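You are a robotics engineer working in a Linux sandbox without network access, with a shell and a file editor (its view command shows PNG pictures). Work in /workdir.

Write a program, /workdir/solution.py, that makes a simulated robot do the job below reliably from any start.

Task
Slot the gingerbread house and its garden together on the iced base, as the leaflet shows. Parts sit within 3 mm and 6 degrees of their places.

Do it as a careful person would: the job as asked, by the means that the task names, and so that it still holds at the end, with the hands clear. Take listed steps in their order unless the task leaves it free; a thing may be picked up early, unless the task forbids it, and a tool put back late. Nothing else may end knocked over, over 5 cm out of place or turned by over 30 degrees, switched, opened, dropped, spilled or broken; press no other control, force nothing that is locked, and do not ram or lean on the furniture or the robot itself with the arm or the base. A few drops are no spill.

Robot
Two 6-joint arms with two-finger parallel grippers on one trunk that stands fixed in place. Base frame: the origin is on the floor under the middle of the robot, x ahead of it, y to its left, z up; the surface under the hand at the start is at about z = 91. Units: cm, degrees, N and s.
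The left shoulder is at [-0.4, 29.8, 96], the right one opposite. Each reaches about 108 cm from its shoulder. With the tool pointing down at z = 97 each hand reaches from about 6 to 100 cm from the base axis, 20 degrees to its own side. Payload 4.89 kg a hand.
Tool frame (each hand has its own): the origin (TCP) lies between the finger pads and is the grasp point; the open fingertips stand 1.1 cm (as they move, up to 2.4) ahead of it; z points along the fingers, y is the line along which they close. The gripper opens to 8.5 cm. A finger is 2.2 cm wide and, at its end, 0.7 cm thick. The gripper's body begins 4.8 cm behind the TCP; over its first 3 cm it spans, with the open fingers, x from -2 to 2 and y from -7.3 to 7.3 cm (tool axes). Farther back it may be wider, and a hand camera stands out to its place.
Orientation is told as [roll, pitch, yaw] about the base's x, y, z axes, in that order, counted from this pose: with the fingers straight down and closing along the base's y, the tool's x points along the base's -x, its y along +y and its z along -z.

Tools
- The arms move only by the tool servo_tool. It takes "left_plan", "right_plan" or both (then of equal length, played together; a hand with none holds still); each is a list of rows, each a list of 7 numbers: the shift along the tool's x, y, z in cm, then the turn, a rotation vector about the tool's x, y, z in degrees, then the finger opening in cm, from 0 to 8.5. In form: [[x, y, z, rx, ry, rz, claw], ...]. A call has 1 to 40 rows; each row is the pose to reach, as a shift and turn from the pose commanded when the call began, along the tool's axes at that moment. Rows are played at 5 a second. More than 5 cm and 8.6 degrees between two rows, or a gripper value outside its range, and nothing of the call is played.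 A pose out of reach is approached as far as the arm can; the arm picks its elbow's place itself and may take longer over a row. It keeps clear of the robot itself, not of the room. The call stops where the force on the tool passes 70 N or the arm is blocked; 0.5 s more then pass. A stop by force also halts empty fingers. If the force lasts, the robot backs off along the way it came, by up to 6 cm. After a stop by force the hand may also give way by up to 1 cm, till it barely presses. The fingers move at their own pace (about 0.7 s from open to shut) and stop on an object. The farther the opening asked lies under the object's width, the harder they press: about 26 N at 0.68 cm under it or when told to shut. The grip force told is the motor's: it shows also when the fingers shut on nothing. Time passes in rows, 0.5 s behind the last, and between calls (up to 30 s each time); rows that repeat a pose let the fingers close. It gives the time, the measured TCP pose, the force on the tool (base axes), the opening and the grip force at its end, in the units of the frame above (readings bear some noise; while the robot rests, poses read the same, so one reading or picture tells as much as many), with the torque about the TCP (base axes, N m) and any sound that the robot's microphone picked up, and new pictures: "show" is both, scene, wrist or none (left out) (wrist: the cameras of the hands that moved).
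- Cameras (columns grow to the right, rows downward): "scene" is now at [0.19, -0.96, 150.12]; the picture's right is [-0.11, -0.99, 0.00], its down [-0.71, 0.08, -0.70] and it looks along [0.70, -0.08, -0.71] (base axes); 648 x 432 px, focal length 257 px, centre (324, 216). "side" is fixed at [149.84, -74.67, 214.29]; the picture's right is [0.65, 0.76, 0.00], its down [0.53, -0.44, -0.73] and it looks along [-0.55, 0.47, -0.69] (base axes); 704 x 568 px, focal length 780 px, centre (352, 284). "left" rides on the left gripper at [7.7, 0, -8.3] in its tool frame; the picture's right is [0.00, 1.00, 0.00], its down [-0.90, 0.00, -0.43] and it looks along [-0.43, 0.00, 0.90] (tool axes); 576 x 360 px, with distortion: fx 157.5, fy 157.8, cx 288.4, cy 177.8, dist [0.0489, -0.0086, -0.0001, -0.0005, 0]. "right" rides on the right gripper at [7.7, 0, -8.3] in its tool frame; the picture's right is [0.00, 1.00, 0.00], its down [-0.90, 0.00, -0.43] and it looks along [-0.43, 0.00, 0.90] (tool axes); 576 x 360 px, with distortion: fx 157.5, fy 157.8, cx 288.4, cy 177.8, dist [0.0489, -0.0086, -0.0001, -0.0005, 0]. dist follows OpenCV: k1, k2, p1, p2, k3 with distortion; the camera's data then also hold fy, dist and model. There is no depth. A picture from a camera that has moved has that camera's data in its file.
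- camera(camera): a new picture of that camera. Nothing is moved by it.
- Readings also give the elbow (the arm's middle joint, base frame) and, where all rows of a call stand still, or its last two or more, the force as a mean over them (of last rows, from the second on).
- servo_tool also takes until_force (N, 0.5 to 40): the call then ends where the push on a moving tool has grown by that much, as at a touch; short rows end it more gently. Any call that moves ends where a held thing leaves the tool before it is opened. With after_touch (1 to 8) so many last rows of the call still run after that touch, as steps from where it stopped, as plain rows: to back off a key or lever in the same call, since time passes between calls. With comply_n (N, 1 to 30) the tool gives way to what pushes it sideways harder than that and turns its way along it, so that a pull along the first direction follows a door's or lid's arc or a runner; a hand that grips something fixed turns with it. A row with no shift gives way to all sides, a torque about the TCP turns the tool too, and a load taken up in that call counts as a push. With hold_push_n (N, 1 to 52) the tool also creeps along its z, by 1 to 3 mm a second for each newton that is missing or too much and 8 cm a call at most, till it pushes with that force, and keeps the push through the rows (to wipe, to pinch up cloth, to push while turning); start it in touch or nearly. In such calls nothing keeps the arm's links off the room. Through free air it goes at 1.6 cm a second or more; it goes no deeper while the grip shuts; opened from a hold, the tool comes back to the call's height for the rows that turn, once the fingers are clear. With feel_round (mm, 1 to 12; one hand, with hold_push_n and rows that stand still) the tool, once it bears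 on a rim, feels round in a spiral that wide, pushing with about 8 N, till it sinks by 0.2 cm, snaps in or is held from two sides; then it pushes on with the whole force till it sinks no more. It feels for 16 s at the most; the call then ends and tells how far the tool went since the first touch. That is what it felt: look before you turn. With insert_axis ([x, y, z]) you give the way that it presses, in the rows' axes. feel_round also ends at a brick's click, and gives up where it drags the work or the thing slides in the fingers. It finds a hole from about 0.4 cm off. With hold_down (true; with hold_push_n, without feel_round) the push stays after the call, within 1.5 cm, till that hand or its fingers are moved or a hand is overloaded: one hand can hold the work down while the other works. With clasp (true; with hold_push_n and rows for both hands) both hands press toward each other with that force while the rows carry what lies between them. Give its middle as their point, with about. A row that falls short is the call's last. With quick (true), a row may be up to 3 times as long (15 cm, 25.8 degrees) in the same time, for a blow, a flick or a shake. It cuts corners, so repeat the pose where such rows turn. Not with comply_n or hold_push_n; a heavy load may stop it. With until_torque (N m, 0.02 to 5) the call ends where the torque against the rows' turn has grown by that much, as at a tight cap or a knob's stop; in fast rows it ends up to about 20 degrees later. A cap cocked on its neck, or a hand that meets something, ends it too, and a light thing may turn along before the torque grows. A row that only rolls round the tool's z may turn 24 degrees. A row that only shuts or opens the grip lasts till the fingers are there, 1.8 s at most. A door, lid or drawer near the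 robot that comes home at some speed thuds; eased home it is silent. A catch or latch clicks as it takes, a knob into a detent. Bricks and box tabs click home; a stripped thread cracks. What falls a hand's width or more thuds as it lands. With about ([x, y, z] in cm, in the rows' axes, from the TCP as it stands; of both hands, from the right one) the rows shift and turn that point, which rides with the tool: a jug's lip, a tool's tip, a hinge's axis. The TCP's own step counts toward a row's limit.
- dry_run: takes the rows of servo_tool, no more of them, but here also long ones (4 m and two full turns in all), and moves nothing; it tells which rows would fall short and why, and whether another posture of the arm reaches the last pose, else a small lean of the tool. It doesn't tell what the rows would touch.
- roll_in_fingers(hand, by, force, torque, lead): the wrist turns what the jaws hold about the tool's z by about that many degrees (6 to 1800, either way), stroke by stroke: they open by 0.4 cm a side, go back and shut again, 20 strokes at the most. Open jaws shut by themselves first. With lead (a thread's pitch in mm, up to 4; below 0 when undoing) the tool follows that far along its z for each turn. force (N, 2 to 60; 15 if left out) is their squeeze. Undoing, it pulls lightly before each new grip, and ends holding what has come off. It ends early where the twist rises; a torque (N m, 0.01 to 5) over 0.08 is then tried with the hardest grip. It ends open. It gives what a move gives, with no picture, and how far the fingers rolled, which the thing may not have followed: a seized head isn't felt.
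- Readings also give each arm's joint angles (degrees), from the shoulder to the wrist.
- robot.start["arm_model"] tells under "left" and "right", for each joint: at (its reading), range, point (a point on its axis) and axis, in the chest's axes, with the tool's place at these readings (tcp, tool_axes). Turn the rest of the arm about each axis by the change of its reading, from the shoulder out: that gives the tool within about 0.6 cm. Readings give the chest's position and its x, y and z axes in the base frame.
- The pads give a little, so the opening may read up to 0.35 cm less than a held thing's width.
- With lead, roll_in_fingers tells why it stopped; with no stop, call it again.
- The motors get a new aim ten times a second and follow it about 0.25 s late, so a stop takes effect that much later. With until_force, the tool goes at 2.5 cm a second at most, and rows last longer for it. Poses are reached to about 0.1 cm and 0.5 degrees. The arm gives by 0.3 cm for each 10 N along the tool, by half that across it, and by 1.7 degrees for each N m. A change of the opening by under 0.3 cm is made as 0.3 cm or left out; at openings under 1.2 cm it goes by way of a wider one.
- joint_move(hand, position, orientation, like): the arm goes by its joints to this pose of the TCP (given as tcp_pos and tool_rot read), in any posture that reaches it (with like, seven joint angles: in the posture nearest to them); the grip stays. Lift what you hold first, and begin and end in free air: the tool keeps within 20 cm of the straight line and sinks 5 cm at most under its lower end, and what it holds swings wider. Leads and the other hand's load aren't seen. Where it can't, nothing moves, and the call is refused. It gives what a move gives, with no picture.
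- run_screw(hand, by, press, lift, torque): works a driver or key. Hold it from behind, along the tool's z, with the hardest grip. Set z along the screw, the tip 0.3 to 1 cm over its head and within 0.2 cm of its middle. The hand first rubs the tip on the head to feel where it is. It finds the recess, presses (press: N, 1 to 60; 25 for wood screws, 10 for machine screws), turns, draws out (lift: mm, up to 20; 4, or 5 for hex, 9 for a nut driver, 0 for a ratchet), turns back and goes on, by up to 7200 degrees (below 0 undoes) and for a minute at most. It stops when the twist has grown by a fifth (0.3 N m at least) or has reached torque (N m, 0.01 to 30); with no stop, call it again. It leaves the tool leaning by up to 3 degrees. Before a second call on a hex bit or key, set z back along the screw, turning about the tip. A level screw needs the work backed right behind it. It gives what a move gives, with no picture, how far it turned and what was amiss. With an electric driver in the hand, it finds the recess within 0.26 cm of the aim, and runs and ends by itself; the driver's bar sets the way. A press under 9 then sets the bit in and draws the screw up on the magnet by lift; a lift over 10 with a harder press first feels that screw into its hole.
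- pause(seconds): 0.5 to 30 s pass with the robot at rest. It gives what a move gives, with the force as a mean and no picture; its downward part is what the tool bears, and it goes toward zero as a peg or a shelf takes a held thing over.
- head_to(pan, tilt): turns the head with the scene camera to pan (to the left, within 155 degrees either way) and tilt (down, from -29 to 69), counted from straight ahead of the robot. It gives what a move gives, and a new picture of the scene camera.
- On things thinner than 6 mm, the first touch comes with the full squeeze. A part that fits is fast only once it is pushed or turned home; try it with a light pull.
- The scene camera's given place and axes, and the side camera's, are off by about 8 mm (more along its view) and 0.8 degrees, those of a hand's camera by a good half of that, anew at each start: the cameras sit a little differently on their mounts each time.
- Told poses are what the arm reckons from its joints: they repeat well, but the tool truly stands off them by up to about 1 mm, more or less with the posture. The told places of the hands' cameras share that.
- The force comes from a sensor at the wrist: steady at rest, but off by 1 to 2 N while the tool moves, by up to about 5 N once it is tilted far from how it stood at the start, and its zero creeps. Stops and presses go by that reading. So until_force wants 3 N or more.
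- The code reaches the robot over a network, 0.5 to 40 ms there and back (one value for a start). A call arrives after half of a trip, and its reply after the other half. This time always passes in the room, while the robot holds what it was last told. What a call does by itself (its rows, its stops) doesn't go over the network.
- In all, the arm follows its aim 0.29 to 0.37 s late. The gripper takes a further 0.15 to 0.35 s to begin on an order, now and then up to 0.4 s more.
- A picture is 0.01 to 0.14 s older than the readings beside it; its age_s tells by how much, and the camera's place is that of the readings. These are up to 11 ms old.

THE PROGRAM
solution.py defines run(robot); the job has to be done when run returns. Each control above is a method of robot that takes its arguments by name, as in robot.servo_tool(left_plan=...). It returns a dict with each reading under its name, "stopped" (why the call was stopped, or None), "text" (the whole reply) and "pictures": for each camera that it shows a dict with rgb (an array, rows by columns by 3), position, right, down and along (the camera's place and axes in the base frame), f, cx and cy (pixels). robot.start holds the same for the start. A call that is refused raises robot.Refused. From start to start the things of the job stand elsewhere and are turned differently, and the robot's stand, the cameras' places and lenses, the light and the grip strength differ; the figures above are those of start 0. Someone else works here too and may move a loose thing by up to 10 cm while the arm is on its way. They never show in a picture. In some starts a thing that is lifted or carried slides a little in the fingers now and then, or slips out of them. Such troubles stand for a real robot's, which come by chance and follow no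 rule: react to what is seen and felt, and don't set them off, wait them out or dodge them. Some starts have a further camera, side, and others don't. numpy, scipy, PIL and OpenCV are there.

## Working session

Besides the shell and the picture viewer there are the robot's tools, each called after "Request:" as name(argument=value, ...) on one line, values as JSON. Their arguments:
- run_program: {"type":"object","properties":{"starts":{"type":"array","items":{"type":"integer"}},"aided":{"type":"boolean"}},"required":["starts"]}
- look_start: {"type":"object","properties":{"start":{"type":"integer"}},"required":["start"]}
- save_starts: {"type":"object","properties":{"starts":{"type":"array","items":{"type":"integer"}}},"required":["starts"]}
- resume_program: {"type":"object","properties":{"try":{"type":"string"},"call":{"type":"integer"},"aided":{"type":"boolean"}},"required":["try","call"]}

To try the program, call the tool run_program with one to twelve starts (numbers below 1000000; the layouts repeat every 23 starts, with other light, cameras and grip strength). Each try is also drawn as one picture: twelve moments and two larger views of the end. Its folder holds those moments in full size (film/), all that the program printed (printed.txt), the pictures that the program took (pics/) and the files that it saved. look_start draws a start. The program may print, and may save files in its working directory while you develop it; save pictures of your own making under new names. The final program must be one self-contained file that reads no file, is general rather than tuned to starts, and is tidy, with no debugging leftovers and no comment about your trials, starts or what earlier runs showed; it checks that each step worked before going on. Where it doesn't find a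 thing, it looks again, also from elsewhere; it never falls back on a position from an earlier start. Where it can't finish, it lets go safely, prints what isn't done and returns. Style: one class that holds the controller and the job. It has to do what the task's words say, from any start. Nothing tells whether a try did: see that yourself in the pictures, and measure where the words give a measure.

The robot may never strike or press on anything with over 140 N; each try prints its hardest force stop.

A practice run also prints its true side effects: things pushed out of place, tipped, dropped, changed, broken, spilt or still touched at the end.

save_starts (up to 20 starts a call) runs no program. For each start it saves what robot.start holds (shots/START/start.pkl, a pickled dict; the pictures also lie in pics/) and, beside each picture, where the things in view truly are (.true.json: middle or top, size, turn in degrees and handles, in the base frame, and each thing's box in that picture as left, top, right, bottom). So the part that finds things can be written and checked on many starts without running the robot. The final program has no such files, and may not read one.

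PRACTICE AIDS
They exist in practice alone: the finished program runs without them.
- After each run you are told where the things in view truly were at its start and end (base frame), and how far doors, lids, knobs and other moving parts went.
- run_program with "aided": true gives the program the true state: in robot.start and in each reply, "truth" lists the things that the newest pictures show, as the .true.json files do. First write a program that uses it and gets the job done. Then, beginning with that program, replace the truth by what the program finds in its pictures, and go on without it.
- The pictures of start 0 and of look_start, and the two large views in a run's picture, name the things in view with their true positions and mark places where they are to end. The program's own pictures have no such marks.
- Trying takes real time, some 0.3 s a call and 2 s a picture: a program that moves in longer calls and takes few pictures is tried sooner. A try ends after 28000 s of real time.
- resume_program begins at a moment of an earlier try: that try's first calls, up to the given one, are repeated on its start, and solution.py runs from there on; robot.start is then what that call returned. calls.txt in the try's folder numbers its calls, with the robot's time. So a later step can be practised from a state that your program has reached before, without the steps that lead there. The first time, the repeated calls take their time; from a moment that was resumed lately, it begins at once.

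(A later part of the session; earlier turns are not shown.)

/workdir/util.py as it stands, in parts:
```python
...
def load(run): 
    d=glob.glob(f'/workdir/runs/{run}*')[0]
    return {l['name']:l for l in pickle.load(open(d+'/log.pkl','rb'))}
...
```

Request:
run_program(starts=[162,163,164,166,168,170,172,176,178,180,181], aided=false)

```text
start 162: the program ran to its end; ended at 2801 s after 777 calls; force stops 0; side effects: none; picture: runs/061_start162/film.png
truly, at the start (base frame, cm): iced base middle [65.8, 7.9, 93.4], turned -88.0 degrees; window gable middle [84.9, 34.3, 99.1], turned -87.0 degrees; door gable middle [80.4, 34.1, 99.1], turned -87.0 degrees; gingerbread wall middle [75.9, 33.8, 95.5], turned -87.0 degrees; gingerbread roof middle [56.7, 30.2, 93.5], turned -76.0 degrees; gingerbread wall middle [71.4, 33.6, 95.5], turned -87.0 degrees; gingerbread roof middle [57.1, -22.8, 93.4], turned 60.0 degrees; candy stick middle [71.1, -21.5, 93.6], turned 3.0 degrees; lower tree half middle [84.2, -15.8, 96.9], turned -87.0 degrees; lower tree half middle [84.8, -25.8, 96.9], turned -87.0 degrees; pointed tree half middle [88.4, -15.6, 97.4], turned -87.0 degrees; pointed tree half middle [89.0, -25.5, 97.4], turned -87.0 degrees; gingerbread fence middle [80.0, -16.0, 94.8], turned -87.0 degrees; gingerbread fence middle [80.6, -26.0, 94.8], turned -87.0 degrees; red lollipop middle [88.3, -7.8, 93.0], turned 52.0 degrees; yellow lollipop middle [81.2, -7.7, 93.0], turned 8.0 degrees
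truly, at the end (base frame, cm): iced base middle [65.8, 7.8, 93.4], turned -88.0 degrees; window gable middle [74.1, 12.6, 100.0], turned -88.0 degrees; door gable middle [65.1, 12.4, 100.0], turned -88.0 degrees; gingerbread wall middle [69.7, 7.5, 97.6], turned 2.0 degrees; gingerbread roof middle [69.5, 16.9, 104.0], turned 92.0 degrees; gingerbread wall middle [69.5, 17.5, 97.6], turned 2.0 degrees; gingerbread roof middle [69.7, 8.1, 104.0], turned 92.0 degrees; candy stick middle [69.6, 12.5, 107.3], turned 92.0 degrees; lower tree half middle [71.5, -1.4, 97.8], turned -88.0 degrees; lower tree half middle [61.6, -1.7, 97.8], turned -88.0 degrees; pointed tree half middle [71.5, -1.5, 99.5], turned -178.0 degrees; pointed tree half middle [61.6, -1.7, 99.5], turned -178.0 degrees; gingerbread fence middle [56.3, 17.7, 95.7], turned -88.0 degrees; gingerbread fence middle [56.5, 6.5, 95.7], turned -88.0 degrees; red lollipop middle [60.0, 16.2, 96.6], turned 43.0 degrees; yellow lollipop middle [60.3, 8.1, 96.6], turned 113.0 degrees
The house and its garden are complete.

start 163: the program ran to its end; ended at 3214 s after 927 calls; force stops 0; side effects: none; picture: runs/061_start163/film.png
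truly, at the start (base frame, cm): iced base middle [68.5, 1.6, 93.4], turned -89.0 degrees; window gable middle [82.5, 29.3, 99.1], turned -89.0 degrees; door gable middle [78.0, 29.2, 99.1], turned -89.0 degrees; gingerbread wall middle [73.5, 29.1, 95.5], turned -89.0 degrees; gingerbread roof middle [48.5, 5.6, 93.1], turned -20.0 degrees; gingerbread wall middle [69.0, 29.1, 95.5], turned -89.0 degrees; gingerbread roof middle [50.3, -22.2, 93.1], turned 7.0 degrees; candy stick middle [66.5, -26.0, 93.6], turned 1.0 degrees; lower tree half middle [79.9, -20.7, 96.9], turned -89.0 degrees; lower tree half middle [80.0, -30.7, 96.9], turned -89.0 degrees; pointed tree half middle [84.1, -20.7, 97.4], turned -89.0 degrees; pointed tree half middle [84.2, -30.7, 97.4], turned -89.0 degrees; gingerbread fence middle [75.7, -20.8, 94.8], turned -89.0 degrees; gingerbread fence middle [75.8, -30.8, 94.8], turned -89.0 degrees; red lollipop middle [85.6, -39.4, 91.8], turned -104.0 degrees; yellow lollipop middle [52.2, -11.9, 92.5], turned 121.0 degrees
truly, at the end (base frame, cm): iced base middle [68.5, 1.5, 93.4], turned -89.0 degrees; window gable middle [76.9, 6.2, 100.0], turned -89.0 degrees; door gable middle [67.9, 6.1, 100.0], turned -89.0 degrees; gingerbread wall middle [72.5, 1.1, 97.6], turned 1.0 degrees; gingerbread roof middle [72.4, 10.6, 104.0], turned 91.0 degrees; gingerbread wall middle [72.4, 11.1, 97.6], turned 1.0 degrees; gingerbread roof middle [72.6, 1.7, 104.0], turned -89.0 degrees; candy stick middle [72.5, 6.1, 107.3], turned 91.0 degrees; lower tree half middle [74.1, -7.8, 97.8], turned -89.0 degrees; lower tree half middle [64.1, -8.0, 97.8], turned -89.0 degrees; pointed tree half middle [74.0, -7.8, 99.5], turned 1.0 degrees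; pointed tree half middle [64.1, -8.0, 99.5], turned 1.0 degrees; gingerbread fence middle [59.1, 11.5, 95.7], turned -89.0 degrees; gingerbread fence middle [59.3, 0.2, 95.7], turned -89.0 degrees; red lollipop middle [62.8, 10.0, 96.6], turned -69.0 degrees; yellow lollipop middle [62.9, 2.0, 96.6], turned 123.0 degrees
The house and its garden are complete.

start 164: the program ran to its end; ended at 2714 s after 777 calls; force stops 0; side effects: none; picture: runs/061_start164/film.png
truly, at the start (base frame, cm): iced base middle [44.4, 17.0, 93.2], turned 113.0 degrees; window gable middle [82.6, 37.8, 99.1], turned -99.0 degrees; door gable middle [78.1, 38.5, 99.1], turned -99.0 degrees; gingerbread wall middle [73.7, 39.1, 95.5], turned -99.0 degrees; gingerbread roof middle [57.2, 46.8, 93.5], turned 141.0 degrees; gingerbread wall middle [69.2, 39.8, 95.5], turned -99.0 degrees; gingerbread roof middle [44.0, -11.9, 93.5], turned -127.0 degrees; candy stick middle [57.7, -14.1, 93.6], turned -9.0 degrees; lower tree half middle [71.7, -11.1, 96.9], turned -99.0 degrees; lower tree half middle [70.2, -21.0, 96.9], turned -99.0 degrees; pointed tree half middle [75.9, -11.7, 97.4], turned -99.0 degrees; pointed tree half middle [74.4, -21.6, 97.4], turned -99.0 degrees; gingerbread fence middle [67.6, -10.5, 94.8], turned -99.0 degrees; gingerbread fence middle [66.1, -20.4, 94.8], turned -99.0 degrees; red lollipop middle [68.5, 8.3, 93.0], turned 156.0 degrees; yellow lollipop middle [73.9, -1.2, 93.0], turned -123.0 degrees
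truly, at the end (base frame, cm): iced base middle [44.3, 17.0, 93.2], turned 113.0 degrees; window gable middle [37.8, 9.5, 99.5], turned 113.0 degrees; door gable middle [46.1, 13.0, 99.9], turned 113.0 degrees; gingerbread wall middle [40.2, 16.0, 97.1], turned -157.0 degrees; gingerbread roof middle [40.0, 15.4, 103.5], turned 110.0 degrees; gingerbread wall middle [44.0, 6.7, 97.4], turned -157.0 degrees; gingerbread roof middle [43.5, 7.2, 103.8], turned -65.0 degrees; candy stick middle [41.4, 11.3, 107.0], turned -67.0 degrees; lower tree half middle [35.2, 23.6, 97.0], turned 113.0 degrees; lower tree half middle [44.5, 27.5, 97.5], turned 113.0 degrees; pointed tree half middle [35.2, 23.6, 98.7], turned -157.0 degrees; pointed tree half middle [44.4, 27.5, 99.2], turned -157.0 degrees; gingerbread fence middle [56.5, 11.3, 96.2], turned 112.0 degrees; gingerbread fence middle [52.1, 21.6, 95.9], turned 113.0 degrees; red lollipop middle [52.2, 11.3, 96.9], turned -77.0 degrees; yellow lollipop middle [49.1, 18.7, 96.6], turned -105.0 degrees
The house and its garden are complete.

start 166: the program ran to its end; ended at 3113 s after 880 calls; force stops 0; side effects: none; picture: runs/061_start166/film.png
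truly, at the start (base frame, cm): iced base middle [52.1, 9.6, 93.4], turned -82.0 degrees; window gable middle [67.1, 37.3, 99.1], turned -79.0 degrees; door gable middle [62.6, 36.5, 99.1], turned -79.0 degrees; gingerbread wall middle [58.2, 35.6, 95.5], turned -79.0 degrees; gingerbread roof middle [39.9, 33.8, 93.5], turned 64.0 degrees; gingerbread wall middle [53.8, 34.8, 95.5], turned -79.0 degrees; gingerbread roof middle [45.7, -18.9, 93.4], turned -25.0 degrees; candy stick middle [60.8, -19.9, 93.6], turned 11.0 degrees; lower tree half middle [73.0, -12.4, 96.9], turned -79.0 degrees; lower tree half middle [74.9, -22.3, 96.9], turned -79.0 degrees; pointed tree half middle [77.1, -11.7, 97.4], turned -79.0 degrees; pointed tree half middle [79.0, -21.5, 97.4], turned -79.0 degrees; gingerbread fence middle [68.9, -13.2, 94.8], turned -79.0 degrees; gingerbread fence middle [70.7, -23.1, 94.8], turned -79.0 degrees; red lollipop middle [59.6, -11.1, 93.0], turned 51.0 degrees; yellow lollipop middle [54.0, -33.6, 92.6], turned -25.0 degrees
truly, at the end (base frame, cm): iced base middle [52.1, 9.6, 93.4], turned -82.0 degrees; window gable middle [59.9, 15.3, 100.0], turned -82.0 degrees; door gable middle [51.0, 14.0, 100.0], turned -82.0 degrees; gingerbread wall middle [56.1, 9.7, 97.6], turned 8.0 degrees; gingerbread roof middle [56.1, 10.2, 104.0], turned -82.0 degrees; gingerbread wall middle [54.7, 19.5, 97.6], turned 8.0 degrees; gingerbread roof middle [54.8, 19.0, 104.0], turned -82.0 degrees; candy stick middle [55.5, 14.6, 107.3], turned 98.0 degrees; lower tree half middle [58.8, 0.9, 97.8], turned -82.0 degrees; lower tree half middle [49.0, -0.5, 97.8], turned -82.0 degrees; pointed tree half middle [58.8, 0.9, 99.5], turned 8.0 degrees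; pointed tree half middle [49.0, -0.4, 99.5], turned 8.0 degrees; gingerbread fence middle [41.6, 18.3, 95.7], turned -82.0 degrees; gingerbread fence middle [43.1, 7.2, 95.7], turned -82.0 degrees; red lollipop middle [45.5, 17.2, 96.6], turned 119.0 degrees; yellow lollipop middle [46.6, 9.3, 96.6], turned 116.0 degrees
The house and its garden are complete.

start 168: the program ran to its end; ended at 3204 s after 912 calls; force stops 0; side effects: none; picture: runs/061_start168/film.png
truly, at the start (base frame, cm): iced base middle [48.8, 2.7, 93.4], turned 39.0 degrees; window gable middle [80.8, 29.4, 99.1], turned -92.0 degrees; door gable middle [76.3, 29.6, 99.1], turned -92.0 degrees; gingerbread wall middle [71.8, 29.7, 95.5], turned -92.0 degrees; gingerbread roof middle [57.1, 33.1, 93.5], turned -131.0 degrees; gingerbread wall middle [67.3, 29.9, 95.5], turned -92.0 degrees; gingerbread roof middle [51.5, -30.5, 93.5], turned 105.0 degrees; candy stick middle [61.8, -24.9, 93.6], turned -2.0 degrees; lower tree half middle [75.4, -20.4, 96.9], turned -92.0 degrees; lower tree half middle [75.0, -30.4, 96.9], turned -92.0 degrees; pointed tree half middle [79.6, -20.6, 97.4], turned -92.0 degrees; pointed tree half middle [79.2, -30.6, 97.4], turned -92.0 degrees; gingerbread fence middle [71.2, -20.3, 94.8], turned -92.0 degrees; gingerbread fence middle [70.8, -30.3, 94.8], turned -92.0 degrees; red lollipop middle [83.1, -15.0, 94.2], turned -167.0 degrees; yellow lollipop middle [79.5, 2.9, 93.0], turned 147.0 degrees
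truly, at the end (base frame, cm): iced base middle [48.7, 2.7, 93.4], turned 39.0 degrees; window gable middle [39.4, 6.6, 99.4], turned 39.0 degrees; door gable middle [45.0, -0.4, 99.8], turned 39.0 degrees; gingerbread wall middle [46.3, 6.2, 97.4], turned 128.0 degrees; gingerbread roof middle [45.4, 5.9, 103.8], turned 36.0 degrees; gingerbread wall middle [38.4, 0.0, 96.9], turned 128.0 degrees; gingerbread roof middle [38.5, 0.3, 103.3], turned -139.0 degrees; candy stick middle [41.7, 3.2, 106.9], turned -141.0 degrees; lower tree half middle [52.4, 13.0, 97.9], turned 39.0 degrees; lower tree half middle [58.5, 5.2, 98.4], turned 39.0 degrees; pointed tree half middle [52.2, 13.0, 99.7], turned 128.0 degrees; pointed tree half middle [58.4, 5.2, 100.1], turned 128.0 degrees; gingerbread fence middle [46.3, -10.7, 95.6], turned 39.0 degrees; gingerbread fence middle [55.1, -3.7, 96.1], turned 39.0 degrees; red lollipop middle [45.0, -6.8, 96.4], turned -83.0 degrees; yellow lollipop middle [51.4, -1.9, 96.8], turned -171.0 degrees
The house and its garden are complete.

start 170: the program ran to its end; ended at 2686 s after 800 calls; force stops 0; side effects: none; picture: runs/061_start170/film.png
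truly, at the start (base frame, cm): iced base middle [43.9, -3.1, 93.3], turned -30.0 degrees; window gable middle [75.7, 23.7, 99.1], turned -91.0 degrees; door gable middle [71.2, 23.8, 99.1], turned -91.0 degrees; gingerbread wall middle [66.7, 23.8, 95.5], turned -91.0 degrees; gingerbread roof middle [43.3, 26.8, 93.3], turned 145.0 degrees; gingerbread wall middle [62.2, 23.8, 95.5], turned -91.0 degrees; gingerbread roof middle [42.8, -30.8, 93.2], turned -180.0 degrees; candy stick middle [58.3, -31.1, 93.6], turned -1.0 degrees; lower tree half middle [71.7, -26.2, 96.9], turned -91.0 degrees; lower tree half middle [71.7, -36.2, 96.9], turned -91.0 degrees; pointed tree half middle [75.9, -26.3, 97.4], turned -91.0 degrees; pointed tree half middle [75.9, -36.3, 97.4], turned -91.0 degrees; gingerbread fence middle [67.5, -26.2, 94.8], turned -91.0 degrees; gingerbread fence middle [67.5, -36.2, 94.8], turned -91.0 degrees; red lollipop middle [65.6, 1.5, 93.0], turned 22.0 degrees; yellow lollipop middle [68.6, -44.5, 94.2], turned -3.0 degrees
truly, at the end (base frame, cm): iced base middle [43.8, -3.1, 93.3], turned -30.0 degrees; window gable middle [43.6, 6.5, 100.0], turned -30.0 degrees; door gable middle [39.2, -1.4, 99.7], turned -30.0 degrees; gingerbread wall middle [45.8, 0.1, 97.7], turned 60.0 degrees; gingerbread roof middle [45.0, 0.3, 104.0], turned -28.0 degrees; gingerbread wall middle [37.1, 5.0, 97.1], turned 60.0 degrees; gingerbread roof middle [37.3, 4.8, 103.5], turned 149.0 degrees; candy stick middle [40.8, 2.4, 107.1], turned 150.0 degrees; lower tree half middle [54.4, -3.1, 98.4], turned -30.0 degrees; lower tree half middle [49.4, -11.8, 98.1], turned -30.0 degrees; pointed tree half middle [54.2, -3.1, 100.1], turned 60.0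 degrees; pointed tree half middle [49.3, -11.8, 99.8], turned 60.0 degrees; gingerbread fence middle [30.3, -6.1, 94.8], turned -30.0 degrees; gingerbread fence middle [40.0, -11.7, 95.4], turned -30.0 degrees; red lollipop middle [33.2, -3.8, 95.9], turned -166.0 degrees; yellow lollipop middle [40.3, -7.8, 96.3], turned 54.0 degrees
The house and its garden are complete.

start 172: the program ran to its end; ended at 3093 s after 900 calls; force stops 0; side effects: none; picture: runs/061_start172/film.png
truly, at the start (base frame, cm): iced base middle [49.9, 1.4, 93.4], turned 69.0 degrees; window gable middle [81.4, 29.5, 99.1], turned -91.0 degrees; door gable middle [76.9, 29.6, 99.1], turned -91.0 degrees; gingerbread wall middle [72.4, 29.7, 95.5], turned -91.0 degrees; gingerbread roof middle [49.0, 33.4, 93.3], turned 54.0 degrees; gingerbread wall middle [67.9, 29.8, 95.5], turned -91.0 degrees; gingerbread roof middle [50.0, -26.5, 93.5], turned 30.0 degrees; candy stick middle [63.2, -25.1, 93.6], turned -1.0 degrees; lower tree half middle [76.7, -20.4, 96.9], turned -91.0 degrees; lower tree half middle [76.5, -30.4, 96.9], turned -91.0 degrees; pointed tree half middle [80.9, -20.5, 97.4], turned -91.0 degrees; pointed tree half middle [80.7, -30.5, 97.4], turned -91.0 degrees; gingerbread fence middle [72.5, -20.3, 94.8], turned -91.0 degrees; gingerbread fence middle [72.3, -30.3, 94.8], turned -91.0 degrees; red lollipop middle [84.8, -14.6, 94.2], turned -61.0 degrees; yellow lollipop middle [68.8, -38.5, 94.2], turned 1.0 degrees
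truly, at the end (base frame, cm): iced base middle [49.7, 1.3, 93.4], turned 69.0 degrees; window gable middle [39.7, 0.2, 99.3], turned 69.0 degrees; door gable middle [48.1, -3.0, 99.9], turned 69.0 degrees; gingerbread wall middle [45.8, 3.2, 97.3], turned 159.0 degrees; gingerbread roof middle [45.1, 2.8, 103.6], turned -115.0 degrees; gingerbread wall middle [42.3, -6.1, 97.0], turned 159.0 degrees; gingerbread roof middle [42.0, -5.6, 103.4], turned -106.0 degrees; candy stick middle [43.3, -1.4, 106.8], turned -111.0 degrees; lower tree half middle [47.4, 12.2, 97.5], turned 69.0 degrees; lower tree half middle [56.8, 8.7, 98.2], turned 69.0 degrees; pointed tree half middle [47.3, 12.1, 99.3], turned 159.0 degrees; pointed tree half middle [56.7, 8.6, 100.0], turned 160.0 degrees; gingerbread fence middle [54.5, -11.4, 96.1], turned 69.0 degrees; gingerbread fence middle [58.5, -0.9, 96.4], turned 70.0 degrees; red lollipop middle [51.4, -8.6, 96.7], turned 125.0 degrees; yellow lollipop middle [54.2, -1.1, 96.9], turned 144.0 degrees
The house and its garden are complete.

start 176: the program ran to its end; ended at 2875 s after 864 calls; force stops 0; side effects: none; picture: runs/061_start176/film.png
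truly, at the start (base frame, cm): iced base middle [47.4, 11.4, 93.3], turned 85.0 degrees; window gable middle [79.7, 29.8, 99.1], turned -94.0 degrees; door gable middle [75.2, 30.1, 99.1], turned -94.0 degrees; gingerbread wall middle [70.8, 30.4, 95.5], turned -94.0 degrees; gingerbread roof middle [48.9, 33.3, 93.4], turned -93.0 degrees; gingerbread wall middle [66.3, 30.7, 95.5], turned -94.0 degrees; gingerbread roof middle [48.4, -31.4, 93.5], turned -98.0 degrees; candy stick middle [59.4, -24.0, 93.6], turned -4.0 degrees; lower tree half middle [73.1, -19.8, 96.9], turned -94.0 degrees; lower tree half middle [72.5, -29.8, 96.9], turned -94.0 degrees; pointed tree half middle [77.3, -20.1, 97.4], turned -94.0 degrees; pointed tree half middle [76.7, -30.1, 97.4], turned -94.0 degrees; gingerbread fence middle [68.9, -19.6, 94.8], turned -94.0 degrees; gingerbread fence middle [68.3, -29.6, 94.8], turned -94.0 degrees; red lollipop middle [79.7, -34.7, 94.2], turned -160.0 degrees; yellow lollipop middle [63.7, -13.0, 93.0], turned 125.0 degrees
truly, at the end (base frame, cm): iced base middle [47.3, 11.4, 93.3], turned 85.0 degrees; window gable middle [37.7, 7.6, 99.1], turned 85.0 degrees; door gable middle [46.7, 6.8, 100.0], turned 85.0 degrees; gingerbread wall middle [42.8, 12.2, 97.1], turned 175.0 degrees; gingerbread roof middle [42.2, 11.7, 103.5], turned 80.0 degrees; gingerbread wall middle [42.0, 2.3, 97.1], turned 175.0 degrees; gingerbread roof middle [41.5, 2.8, 103.5], turned -89.0 degrees; candy stick middle [41.6, 7.2, 106.8], turned -95.0 degrees; lower tree half middle [42.0, 21.3, 97.1], turned 85.0 degrees; lower tree half middle [51.9, 20.5, 98.1], turned 85.0 degrees; pointed tree half middle [41.8, 21.3, 98.9], turned 175.0 degrees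; pointed tree half middle [51.8, 20.4, 99.8], turned 175.0 degrees; gingerbread fence middle [55.3, 0.6, 96.5], turned 85.0 degrees; gingerbread fence middle [56.2, 11.7, 96.5], turned 85.0 degrees; red lollipop middle [51.5, 2.6, 97.0], turned -139.0 degrees; yellow lollipop middle [52.1, 10.5, 97.0], turned -77.0 degrees
The house and its garden are complete.

start 178: the program ran to its end; ended at 3355 s after 917 calls; force stops 0; side effects: none; picture: runs/061_start178/film.png
truly, at the start (base frame, cm): iced base middle [54.7, 11.1, 93.3], turned -90.0 degrees; window gable middle [88.2, 33.0, 99.1], turned -94.0 degrees; door gable middle [83.7, 33.3, 99.1], turned -94.0 degrees; gingerbread wall middle [79.2, 33.6, 95.5], turned -94.0 degrees; gingerbread roof middle [64.5, 40.7, 93.5], turned 163.0 degrees; gingerbread wall middle [74.7, 33.9, 95.5], turned -94.0 degrees; gingerbread roof middle [56.8, -18.1, 93.5], turned -139.0 degrees; candy stick middle [67.4, -20.7, 93.6], turned -4.0 degrees; lower tree half middle [81.1, -16.7, 96.9], turned -94.0 degrees; lower tree half middle [80.4, -26.6, 96.9], turned -94.0 degrees; pointed tree half middle [85.3, -17.0, 97.4], turned -94.0 degrees; pointed tree half middle [84.6, -26.9, 97.4], turned -94.0 degrees; gingerbread fence middle [77.0, -16.4, 94.8], turned -94.0 degrees; gingerbread fence middle [76.2, -26.3, 94.8], turned -94.0 degrees; red lollipop middle [72.3, -10.1, 94.3], turned 174.0 degrees; yellow lollipop middle [74.7, -34.4, 94.2], turned 142.0 degrees
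truly, at the end (base frame, cm): iced base middle [54.6, 11.1, 93.3], turned -90.0 degrees; window gable middle [62.4, 15.7, 100.6], turned -90.0 degrees; door gable middle [53.4, 15.7, 99.8], turned -90.0 degrees; gingerbread wall middle [58.1, 10.7, 97.8], turned 0.0 degrees; gingerbread roof middle [57.5, 11.3, 104.2], turned -85.0 degrees; gingerbread wall middle [58.1, 20.6, 97.7], turned 0.0 degrees; gingerbread roof middle [57.6, 20.2, 104.1], turned 85.0 degrees; candy stick middle [57.3, 15.7, 107.5], turned 90.0 degrees; lower tree half middle [59.5, 1.7, 98.1], turned -90.0 degrees; lower tree half middle [49.5, 1.7, 97.3], turned 90.0 degrees; pointed tree half middle [59.4, 1.6, 99.9], turned 0.0 degrees; pointed tree half middle [49.5, 1.6, 99.0], turned 0.0 degrees; gingerbread fence middle [45.1, 21.2, 94.7], turned -90.0 degrees; gingerbread fence middle [45.1, 10.0, 94.8], turned -90.0 degrees; red lollipop middle [48.6, 19.7, 95.9], turned -53.0 degrees; yellow lollipop middle [48.6, 11.6, 96.0], turned -106.0 degrees
The house and its garden are complete.

start 180: the program ran to its end; ended at 2516 s after 745 calls; force stops 0; side effects: none; picture: runs/061_start180/film.png
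truly, at the start (base frame, cm): iced base middle [42.4, -3.3, 93.4], turned 25.0 degrees; window gable middle [69.4, 25.6, 99.1], turned -81.0 degrees; door gable middle [65.0, 24.9, 99.1], turned -81.0 degrees; gingerbread wall middle [60.5, 24.2, 95.5], turned -81.0 degrees; gingerbread roof middle [44.5, 30.0, 93.5], turned -27.0 degrees; gingerbread wall middle [56.1, 23.6, 95.5], turned -81.0 degrees; gingerbread roof middle [45.6, -35.5, 93.3], turned -125.0 degrees; candy stick middle [60.9, -31.3, 93.6], turned 9.0 degrees; lower tree half middle [73.4, -24.4, 96.9], turned -81.0 degrees; lower tree half middle [74.9, -34.3, 96.9], turned -81.0 degrees; pointed tree half middle [77.6, -23.8, 97.4], turned -81.0 degrees; pointed tree half middle [79.0, -33.7, 97.4], turned -81.0 degrees; gingerbread fence middle [69.3, -25.0, 94.8], turned -81.0 degrees; gingerbread fence middle [70.7, -34.9, 94.8], turned -81.0 degrees; red lollipop middle [66.7, -16.6, 93.0], turned -117.0 degrees; yellow lollipop middle [59.4, -44.0, 92.6], turned 15.0 degrees
truly, at the end (base frame, cm): iced base middle [42.4, -3.3, 93.4], turned 25.0 degrees; window gable middle [34.2, 2.4, 99.5], turned 25.0 degrees; door gable middle [38.0, -5.7, 99.7], turned 25.0 degrees; gingerbread wall middle [40.8, 0.5, 97.5], turned 115.0 degrees; gingerbread roof middle [31.8, -3.5, 103.3], turned -154.0 degrees; gingerbread wall middle [31.7, -3.7, 96.8], turned 115.0 degrees; gingerbread roof middle [39.8, 0.2, 103.8], turned 24.0 degrees; candy stick middle [35.6, -1.7, 106.9], turned -155.0 degrees; lower tree half middle [48.3, 5.6, 98.2], turned 25.0 degrees; lower tree half middle [52.6, -3.5, 98.4], turned 25.0 degrees; pointed tree half middle [48.1, 5.6, 100.0], turned 115.0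 degrees; pointed tree half middle [52.5, -3.5, 100.2], turned 115.0 degrees; gingerbread fence middle [37.0, -15.9, 95.2], turned 25.0 degrees; gingerbread fence middle [47.1, -11.2, 95.9], turned 25.0 degrees; red lollipop middle [36.6, -12.0, 96.1], turned -92.0 degrees; yellow lollipop middle [43.8, -8.6, 96.6], turned -152.0 degrees
The house and its garden are complete.

start 181: the program ran to its end; ended at 2558 s after 750 calls; force stops 0; side effects: none; picture: runs/061_start181/film.png
truly, at the start (base frame, cm): iced base middle [52.0, 19.3, 93.4], turned -15.0 degrees; window gable middle [81.5, 53.2, 99.1], turned -89.0 degrees; door gable middle [77.0, 53.1, 99.1], turned -89.0 degrees; gingerbread wall middle [72.5, 53.0, 95.5], turned -89.0 degrees; gingerbread roof middle [47.5, 48.7, 93.1], turned 134.0 degrees; gingerbread wall middle [68.0, 52.8, 95.5], turned -89.0 degrees; gingerbread roof middle [48.5, -6.2, 93.1], turned 61.0 degrees; candy stick middle [65.9, -2.2, 93.6], turned 1.0 degrees; lower tree half middle [79.2, 3.1, 96.9], turned -89.0 degrees; lower tree half middle [79.4, -6.9, 96.9], turned -89.0 degrees; pointed tree half middle [83.4, 3.2, 97.4], turned -89.0 degrees; pointed tree half middle [83.6, -6.8, 97.4], turned -89.0 degrees; gingerbread fence middle [75.0, 3.0, 94.8], turned -89.0 degrees; gingerbread fence middle [75.2, -7.0, 94.8], turned -89.0 degrees; red lollipop middle [69.4, -15.3, 94.2], turned 82.0 degrees; yellow lollipop middle [78.4, -14.5, 92.5], turned -112.0 degrees
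truly, at the end (base frame, cm): iced base middle [51.8, 19.3, 93.4], turned -15.0 degrees; window gable middle [49.1, 28.6, 99.9], turned -15.0 degrees; door gable middle [46.8, 19.9, 99.7], turned -15.0 degrees; gingerbread wall middle [53.0, 23.1, 97.7], turned 75.0 degrees; gingerbread roof middle [52.0, 23.2, 104.0], turned -14.0 degrees; gingerbread wall middle [43.3, 25.5, 97.0], turned 75.0 degrees; gingerbread roof middle [43.4, 25.4, 103.4], turned 164.0 degrees; candy stick middle [47.4, 24.3, 107.1], turned 165.0 degrees; lower tree half middle [62.0, 22.2, 98.5], turned -15.0 degrees; lower tree half middle [59.5, 12.5, 98.3], turned -15.0 degrees; pointed tree half middle [61.9, 22.2, 100.2], turned 75.0 degrees; pointed tree half middle [59.3, 12.5, 100.0], turned -104.0 degrees; gingerbread fence middle [39.5, 13.0, 94.9], turned -14.0 degrees; gingerbread fence middle [50.3, 10.1, 95.6], turned -15.0 degrees; red lollipop middle [41.9, 16.1, 95.9], turned 157.0 degrees; yellow lollipop middle [49.5, 14.0, 96.4], turned -137.0 degrees
The house and its garden are complete.
```

```bash
cd /workdir && cmp solution.py final_060.py && echo same && cat > chk061.py <<'E'
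import numpy as np
from scipy.spatial.transform import Rotation as R
# base, yaw, then: window, door, wall, roof, wall, roof, candy, lower, lower, pointed, pointed, fence, fence, red, yellow
D={
162:([65.8,7.8,93.4],-88,[[74.1,12.6,100.0],[65.1,12.4,100.0],[69.7,7.5,97.6],[69.5,16.9,104.0],[69.5,17.5,97.6],[69.7,8.1,104.0],[69.6,12.5,107.3],[71.5,-1.4,97.8],[61.6,-1.7,97.8],[71.5,-1.5,99.5],[61.6,-1.7,99.5],[56.3,17.7,95.7],[56.5,6.5,95.7],[60.0,16.2,96.6],[60.3,8.1,96.6]]),
163:([68.5,1.5,93.4],-89,[[76.9,6.2,100.0],[67.9,6.1,100.0],[72.5,1.1,97.6],[72.4,10.6,104.0],[72.4,11.1,97.6],[72.6,1.7,104.0],[72.5,6.1,107.3],[74.1,-7.8,97.8],[64.1,-8.0,97.8],[74.0,-7.8,99.5],[64.1,-8.0,99.5],[59.1,11.5,95.7],[59.3,0.2,95.7],[62.8,10.0,96.6],[62.9,2.0,96.6]]),
164:([44.3,17.0,93.2],113,[[37.8,9.5,99.5],[46.1,13.0,99.9],[40.2,16.0,97.1],[40.0,15.4,103.5],[44.0,6.7,97.4],[43.5,7.2,103.8],[41.4,11.3,107.0],[35.2,23.6,97.0],[44.5,27.5,97.5],[35.2,23.6,98.7],[44.4,27.5,99.2],[56.5,11.3,96.2],[52.1,21.6,95.9],[52.2,11.3,96.9],[49.1,18.7,96.6]]),
166:([52.1,9.6,93.4],-82,[[59.9,15.3,100.0],[51.0,14.0,100.0],[56.1,9.7,97.6],[56.1,10.2,104.0],[54.7,19.5,97.6],[54.8,19.0,104.0],[55.5,14.6,107.3],[58.8,0.9,97.8],[49.0,-0.5,97.8],[58.8,0.9,99.5],[49.0,-0.4,99.5],[41.6,18.3,95.7],[43.1,7.2,95.7],[45.5,17.2,96.6],[46.6,9.3,96.6]]),
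168:([48.7,2.7,93.4],39,[[39.4,6.6,99.4],[45.0,-0.4,99.8],[46.3,6.2,97.4],[45.4,5.9,103.8],[38.4,0.0,96.9],[38.5,0.3,103.3],[41.7,3.2,106.9],[52.4,13.0,97.9],[58.5,5.2,98.4],[52.2,13.0,99.7],[58.4,5.2,100.1],[46.3,-10.7,95.6],[55.1,-3.7,96.1],[45.0,-6.8,96.4],[51.4,-1.9,96.8]]),
170:([43.8,-3.1,93.3],-30,[[43.6,6.5,100.0],[39.2,-1.4,99.7],[45.8,0.1,97.7],[45.0,0.3,104.0],[37.1,5.0,97.1],[37.3,4.8,103.5],[40.8,2.4,107.1],[54.4,-3.1,98.4],[49.4,-11.8,98.1],[54.2,-3.1,100.1],[49.3,-11.8,99.8],[30.3,-6.1,94.8],[40.0,-11.7,95.4],[33.2,-3.8,95.9],[40.3,-7.8,96.3]]),
172:([49.7,1.3,93.4],69,[[39.7,0.2,99.3],[48.1,-3.0,99.9],[45.8,3.2,97.3],[45.1,2.8,103.6],[42.3,-6.1,97.0],[42.0,-5.6,103.4],[43.3,-1.4,106.8],[47.4,12.2,97.5],[56.8,8.7,98.2],[47.3,12.1,99.3],[56.7,8.6,100.0],[54.5,-11.4,96.1],[58.5,-0.9,96.4],[51.4,-8.6,96.7],[54.2,-1.1,96.9]]),
176:([47.3,11.4,93.3],85,[[37.7,7.6,99.1],[46.7,6.8,100.0],[42.8,12.2,97.1],[42.2,11.7,103.5],[42.0,2.3,97.1],[41.5,2.8,103.5],[41.6,7.2,106.8],[42.0,21.3,97.1],[51.9,20.5,98.1],[41.8,21.3,98.9],[51.8,20.4,99.8],[55.3,0.6,96.5],[56.2,11.7,96.5],[51.5,2.6,97.0],[52.1,10.5,97.0]]),
178:([54.6,11.1,93.3],-90,[[62.4,15.7,100.6],[53.4,15.7,99.8],[58.1,10.7,97.8],[57.5,11.3,104.2],[58.1,20.6,97.7],[57.6,20.2,104.1],[57.3,15.7,107.5],[59.5,1.7,98.1],[49.5,1.7,97.3],[59.4,1.6,99.9],[49.5,1.6,99.0],[45.1,21.2,94.7],[45.1,10.0,94.8],[48.6,19.7,95.9],[48.6,11.6,96.0]]),
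180:([42.4,-3.3,93.4],25,[[34.2,2.4,99.5],[38.0,-5.7,99.7],[40.8,0.5,97.5],[31.8,-3.5,103.3],[31.7,-3.7,96.8],[39.8,0.2,103.8],[35.6,-1.7,106.9],[48.3,5.6,98.2],[52.6,-3.5,98.4],[48.1,5.6,100.0],[52.5,-3.5,100.2],[37.0,-15.9,95.2],[47.1,-11.2,95.9],[36.6,-12.0,96.1],[43.8,-8.6,96.6]]),
181:([51.8,19.3,93.4],-15,[[49.1,28.6,99.9],[46.8,19.9,99.7],[53.0,23.1,97.7],[52.0,23.2,104.0],[43.3,25.5,97.0],[43.4,25.4,103.4],[47.4,24.3,107.1],[62.0,22.2,98.5],[59.5,12.5,98.3],[61.9,22.2,100.2],[59.3,12.5,100.0],[39.5,13.0,94.9],[50.3,10.1,95.6],[41.9,16.1,95.9],[49.5,14.0,96.4]]),
}
P=[('window',[-4.5,8.5,6.6]),('door',[-4.5,-.5,6.6]),('wall',[.5,4,4.2]),('wall',[-9.5,4,4.2]),('roof',[-.08,4,10.6]),('roof',[-8.92,4,10.6]),('candy',[-4.5,4,13.9]),
('lower',[9.5,5.5,4.4]),('lower',[9.5,-4.5,4.4]),('pointed',[9.5,5.5,6.1]),('pointed',[9.5,-4.5,6.1]),('fence',[-10.1,-9.2,2.3]),('fence',[1.1,-9.2,2.3]),('red',[-8.5,-5.5,3.2]),('yellow',[-.5,-5.5,3.2])]
K=['window','door','wall','roof','wall','roof','candy','lower','lower','pointed','pointed','fence','fence','red','yellow']
from scipy.optimize import least_squares
for s,(b,yaw,pts) in D.items():
    b=np.array(b);pts=np.array(pts);R0=R.from_euler('z',yaw,degrees=True)
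    loc=R0.inv().apply(pts-b)
    M=np.array([min((p for k,p in P if k==kk),key=lambda p:np.linalg.norm(np.array(p)-l)) for kk,l in zip(K,loc)])
    assert len({tuple(m) for m in M})==15
    f=lambda x:(R.from_rotvec(x).apply(M)-loc).ravel()
    x=least_squares(f,np.zeros(3),loss='soft_l1',f_scale=.07).x
    e=R.from_rotvec(x).inv().apply(loc)-M;n=np.linalg.norm(e,axis=1);o=np.argsort(-n)[:3]
    print(s,'tilt %.1f'%np.degrees(np.hypot(*x[:2])),[(K[i],round(n[i],2),np.round(e[i],2).tolist()) for i in o])
E
python3 chk061.py; for d in runs/061_*; do echo $d $(cat $d/printed.txt | tr '\n' ' ') ; done; grep -il "thud" runs/06[01]_*/calls.txt; head -5 runs/061_start176/calls.txt | cut -c1-200
```

```text
same
162 tilt 0.3 [('fence', np.float64(0.14), [-0.06, -0.13, 0.03]), ('lower', np.float64(0.14), [-0.11, -0.06, -0.07]), ('lower', np.float64(0.12), [-0.11, 0.04, -0.03])]
163 tilt 0.2 [('pointed', np.float64(0.17), [-0.1, -0.13, -0.04]), ('lower', np.float64(0.12), [-0.11, -0.03, -0.04]), ('yellow', np.float64(0.11), [-0.07, -0.09, 0.0])]
164 tilt 3.5 [('yellow', np.float64(0.28), [0.11, 0.24, -0.1]), ('red', np.float64(0.26), [0.08, 0.25, -0.01]), ('candy', np.float64(0.12), [0.0, 0.12, 0.03])]
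166 tilt 0.1 [('pointed', np.float64(0.09), [0.04, -0.08, 0.01]), ('lower', np.float64(0.09), [0.05, -0.08, 0.01]), ('wall', np.float64(0.07), [0.06, -0.05, -0.0])]
168 tilt 4.1 [('red', np.float64(0.26), [-0.15, 0.21, -0.03]), ('fence', np.float64(0.16), [0.05, 0.08, -0.12]), ('lower', np.float64(0.15), [-0.04, 0.12, -0.09])]
170 tilt 4.1 [('red', np.float64(0.34), [-0.18, -0.25, 0.16]), ('yellow', np.float64(0.2), [-0.02, -0.19, 0.08]), ('fence', np.float64(0.19), [-0.01, -0.02, 0.18])]
172 tilt 4.6 [('yellow', np.float64(0.22), [-0.08, 0.19, -0.09]), ('red', np.float64(0.22), [-0.09, 0.17, -0.1]), ('lower', np.float64(0.19), [0.03, 0.12, -0.14])]
176 tilt 6.0 [('yellow', np.float64(0.29), [-0.01, 0.29, -0.02]), ('red', np.float64(0.27), [0.07, 0.26, 0.01]), ('window', np.float64(0.19), [-0.01, 0.12, 0.15])]
178 tilt 5.5 [('lower', np.float64(0.25), [-0.06, -0.17, -0.17]), ('red', np.float64(0.23), [-0.08, -0.22, 0.03]), ('yellow', np.float64(0.23), [0.02, -0.21, 0.06])]
180 tilt 4.3 [('yellow', np.float64(0.25), [-0.24, 0.03, -0.06]), ('red', np.float64(0.21), [-0.21, -0.01, 0.01]), ('lower', np.float64(0.19), [-0.0, -0.08, -0.17])]
181 tilt 4.2 [('yellow', np.float64(0.22), [-0.16, -0.14, -0.03]), ('fence', np.float64(0.12), [-0.06, 0.02, 0.11]), ('candy', np.float64(0.1), [-0.07, 0.01, 0.07])]
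runs/061_start162 The house and its garden are complete.
runs/061_start163 The house and its garden are complete.
runs/061_start164 The house and its garden are complete.
runs/061_start166 The house and its garden are complete.
runs/061_start168 The house and its garden are complete.
runs/061_start170 The house and its garden are complete.
runs/061_start172 The house and its garden are complete.
runs/061_start176 The house and its garden are complete.
runs/061_start178 The house and its garden are complete.
runs/061_start180 The house and its garden are complete.
runs/061_start181 The house and its garden are complete.
1 3.6 s servo_tool
2 6.8 s servo_tool
3 7.9 s head_to
4 12.0 s servo_tool
5 12.9 s servo_tool
```

View /workdir/runs/061_start176/film.png

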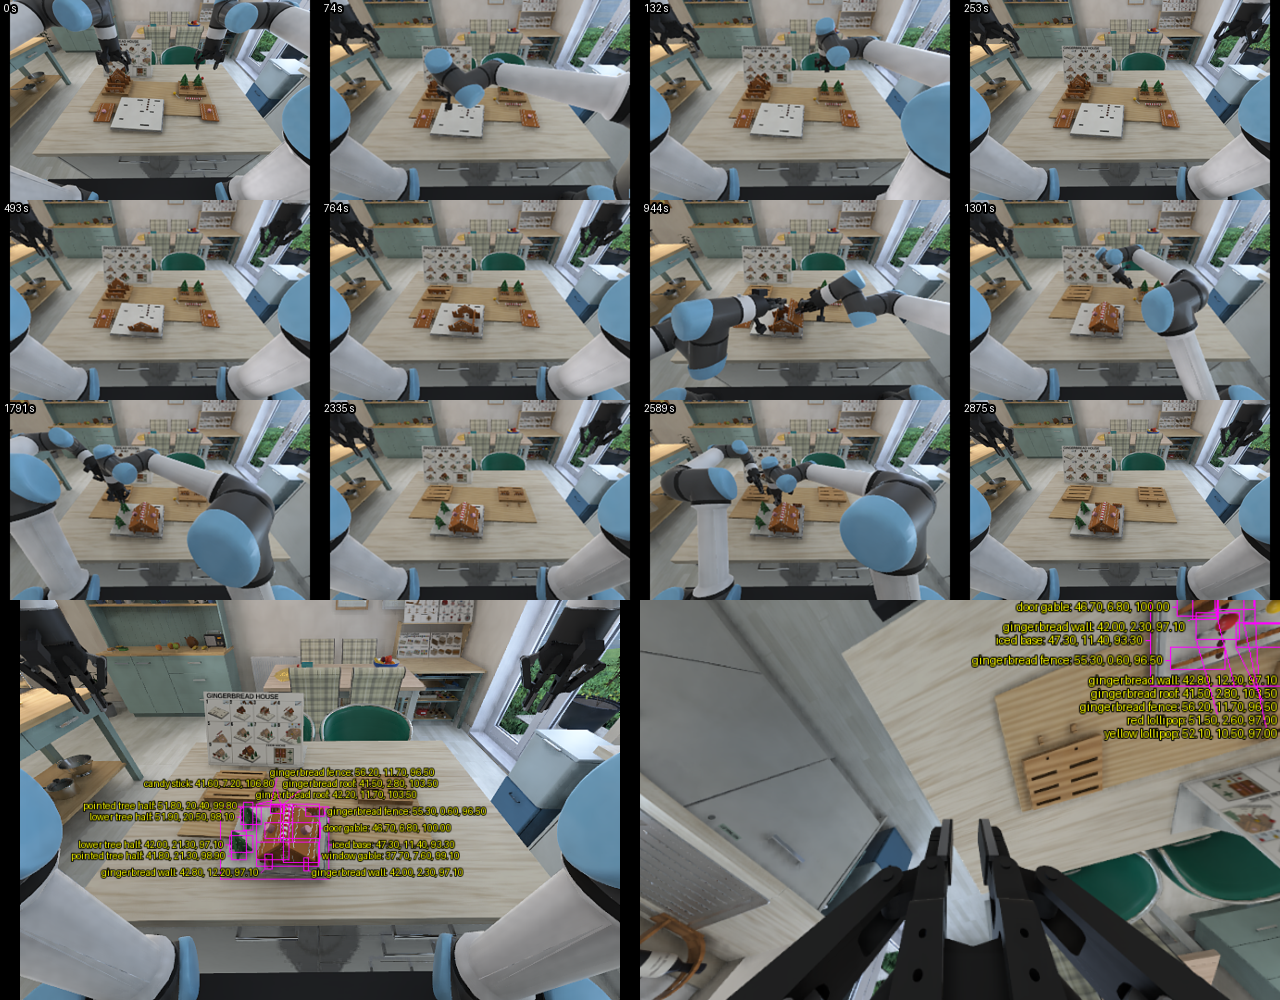

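```bash
cd /workdir && f=$(ls shots/9/pics/*scene.true.json shots/9/*scene.true.json 2>/dev/null | head -1); python3 - "$f" <<'E'
import json,sys
d=json.load(open(sys.argv[1]))
for t in (d if isinstance(d,list) else d.get('things',d)):
    if 'base' in str(t) or 'lolli' in str(t): print(t)
E
cat >> chk061.py <<'E'
print('--- tilt from seated heights alone; spread from the rounding of the readings')
rng=np.random.default_rng(0)
for s,(b,yaw,pts) in D.items():
    out=[];tl=[];oth=[]
    for it in range(200):
        j=0 if it==0 else 1
        bb=np.array(b)+j*rng.uniform(-.05,.05,3);pp=np.array(pts)+j*rng.uniform(-.05,.05,(15,3))
        loc=R.from_euler('z',yaw,degrees=True).inv().apply(pp-bb)
        M=np.array([min((p for k,p in P if k==kk),key=lambda p:np.linalg.norm(np.array(p)-l)) for kk,l in zip(K,loc)])
        low=[0,1,7,8,11,12]
        def f(x):
            e=R.from_rotvec(x[:3]).inv().apply(loc)-M
            return np.r_[e[:,2]-x[3],.3*e[low,:2].ravel()]
        x=least_squares(f,np.zeros(4)).x
        e=R.from_rotvec(x[:3]).inv().apply(loc)-M;e[:,2]-=x[3];n=np.linalg.norm(e,axis=1)
        out.append(n[13:]);tl.append(np.degrees(np.hypot(*x[:2])));oth.append((n[:13].max(),K[n[:13].argmax()]))
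    out=np.array(out)
    print(s,'tilt %.1f'%tl[0],'red %.2f+-%.2f yellow %.2f+-%.2f'%(out[0,0],out[:,0].std(),out[0,1],out[:,1].std()),'worst other %.2f %s'%oth[0])
E
timeout 200 python3 chk061.py | sed -n '/---/,$p'; grep -n -i "lean\|upright\|ease_home" solution.py | head -40
```

```text
{'name': 'iced base', 'centre': [43.9, -3.1, 93.3], 'size': [29.0, 23.0, 2.4], 'yaw': -30.0, 'tilt': 4, 'foot_top_z': [91.0, 95.7], 'box': [278, 188, 406, 308]}
{'name': 'red lollipop', 'centre': [65.6, 1.5, 93.0], 'size': [2.4, 2.3, 6.4], 'yaw': 23.0, 'tilt': 80, 'foot_top_z': [91.3, 94.7], 'box': [321, 179, 340, 189]}
{'name': 'yellow lollipop', 'centre': [68.6, -44.4, 94.2], 'size': [2.4, 2.3, 6.4], 'yaw': -3.0, 'tilt': 0, 'foot_top_z': [91.0, 97.4], 'box': [469, 170, 481, 187]}
--- tilt from seated heights alone; spread from the rounding of the readings
162 tilt 0.0 red 0.08+-0.04 yellow 0.05+-0.03 worst other 0.15 lower
163 tilt 0.0 red 0.11+-0.04 yellow 0.13+-0.04 worst other 0.19 pointed
164 tilt 3.3 red 0.29+-0.04 yellow 0.27+-0.04 worst other 0.20 candy
166 tilt 0.0 red 0.06+-0.03 yellow 0.03+-0.03 worst other 0.09 lower
168 tilt 3.7 red 0.30+-0.04 yellow 0.13+-0.04 worst other 0.16 wall
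170 tilt 3.6 red 0.34+-0.04 yellow 0.22+-0.04 worst other 0.29 candy
172 tilt 4.4 red 0.24+-0.04 yellow 0.23+-0.04 worst other 0.17 lower
176 tilt 5.5 red 0.30+-0.04 yellow 0.31+-0.04 worst other 0.22 pointed
178 tilt 5.0 red 0.28+-0.04 yellow 0.25+-0.04 worst other 0.23 lower
180 tilt 3.9 red 0.24+-0.04 yellow 0.27+-0.04 worst other 0.18 pointed
181 tilt 3.9 red 0.10+-0.04 yellow 0.23+-0.04 worst other 0.15 candy
139:def leaning(colour, across, heights):
140:    """A patch of the leaflet, which leans back."""
173:    "leaflet": [leaning("paper", (-21, 21), (0, 26.5)), leaning("hole", (-19.7, 10.6), (24.3, 26)),
174:                *[leaning("hole", (x - 1.6, x + 1.6), (z - 1.2, z + 1.2))
487:PIVOT, MOST_LEAN = -0.45, 26  # a plate that stands alone tips in its slot: about what height, and how far
535:# Ways to touch a part with both finger tips or one: the opening, the hand's lean, and where along the
537:FINGER_TIPS = [*[(0, lean, 0.7 * np.sign(lean)) for lean in range(-60, 61, 15)], (4, 0, 2.35), (4, 0, -2.35)]
568:    """The parts that slot onto a plate and hold it upright."""
747:        """Joint angles for the tool so far back and higher; if need be drawn in, or else leaning."""
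752:                      (tool @ pose(turn=lean * axis) for lean in range(0, 31, 5))):
1267:        """Whether a plate is still without the parts that are to hold it upright."""
1271:        """Measures a part that was left in its place. It may have leant over or crept along."""
1275:        most = MOST_LEAN if self.stands_alone(name) else 4 if holders_of(name) else 0
1276:        leans = sorted(range(-most, most + 1, 2), key=abs)
1278:        choices = [pose(creep * Y) @ seat @ pose((PIVOT + 0.01 * abs(lean)) * UP, lean * X) @ pose(-PIVOT * UP)
1279:                   for lean, creep in product(leans, creeps)]
1360:        A lollipop leans as its hole lets it, and so does a plate that still stands alone.
1367:            point, limit = PIVOT * UP, MOST_LEAN + 1
1384:            leans = range(-60, 61, 15)
1393:            leans = range(-40, 41, 10)
1394:        for (cost, spot), lean in product(spots, leans):
1395:            sine = np.sin(np.radians(lean))
1396:            hold = (spot @ pose(turn=(0, lean, 0)) @ FINGERS_DOWN
1400:                yield cost + abs(lean) / 15, hold
1413:        for (rank, (tips, pointing, closing, width, opening)), x, y, flip, lean in product(
1417:            hold = at_tips @ pose((0, 0, -0.015 * abs(lean)), (0, lean, 0)) @ pose((0, 0, -finger_tip(width)))
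1418:            yield 20 + rank + abs(lean) / 10, (hold, width, opening, True)
1428:        A lollipop that doesn't stand upright rolls into a corner of its hole. Only on a sloping base
1473:        """Whether the hand has room to bring a part home, first past leaning plates, then upright ones."""
1474:        leaning = {support: self.local[support] for support in SUPPORTS.get(name, ())}
1476:        room = not leaning or self.has_room(grasp, name, catching, margin)
1477:        self.local.update({support: PLACES[support] for support in leaning})
1479:        self.local.update(leaning)
1559:            for hand, (opening, lean, edge), turn, aside in product(SIDES, FINGER_TIPS, range(0, 360, 45),
1562:                        @ pose(turn=(lean, 0, 0)) @ pose((0, -edge, -finger_tip(opening))))
1564:                cost = self.effort(hand, tools) + opening + abs(lean) / 15 + 4 * abs(aside) + turn % 180 / 45
1583:        for lean in range(-60, 61):
1584:            tool = pose(turn=(0, lean, 0)) @ FINGERS_DOWN
1588:            attitudes.append((miss + abs(lean) / 50 + 90 * touches, tool))
1711:    def ease_home(self, grasp, name):
```

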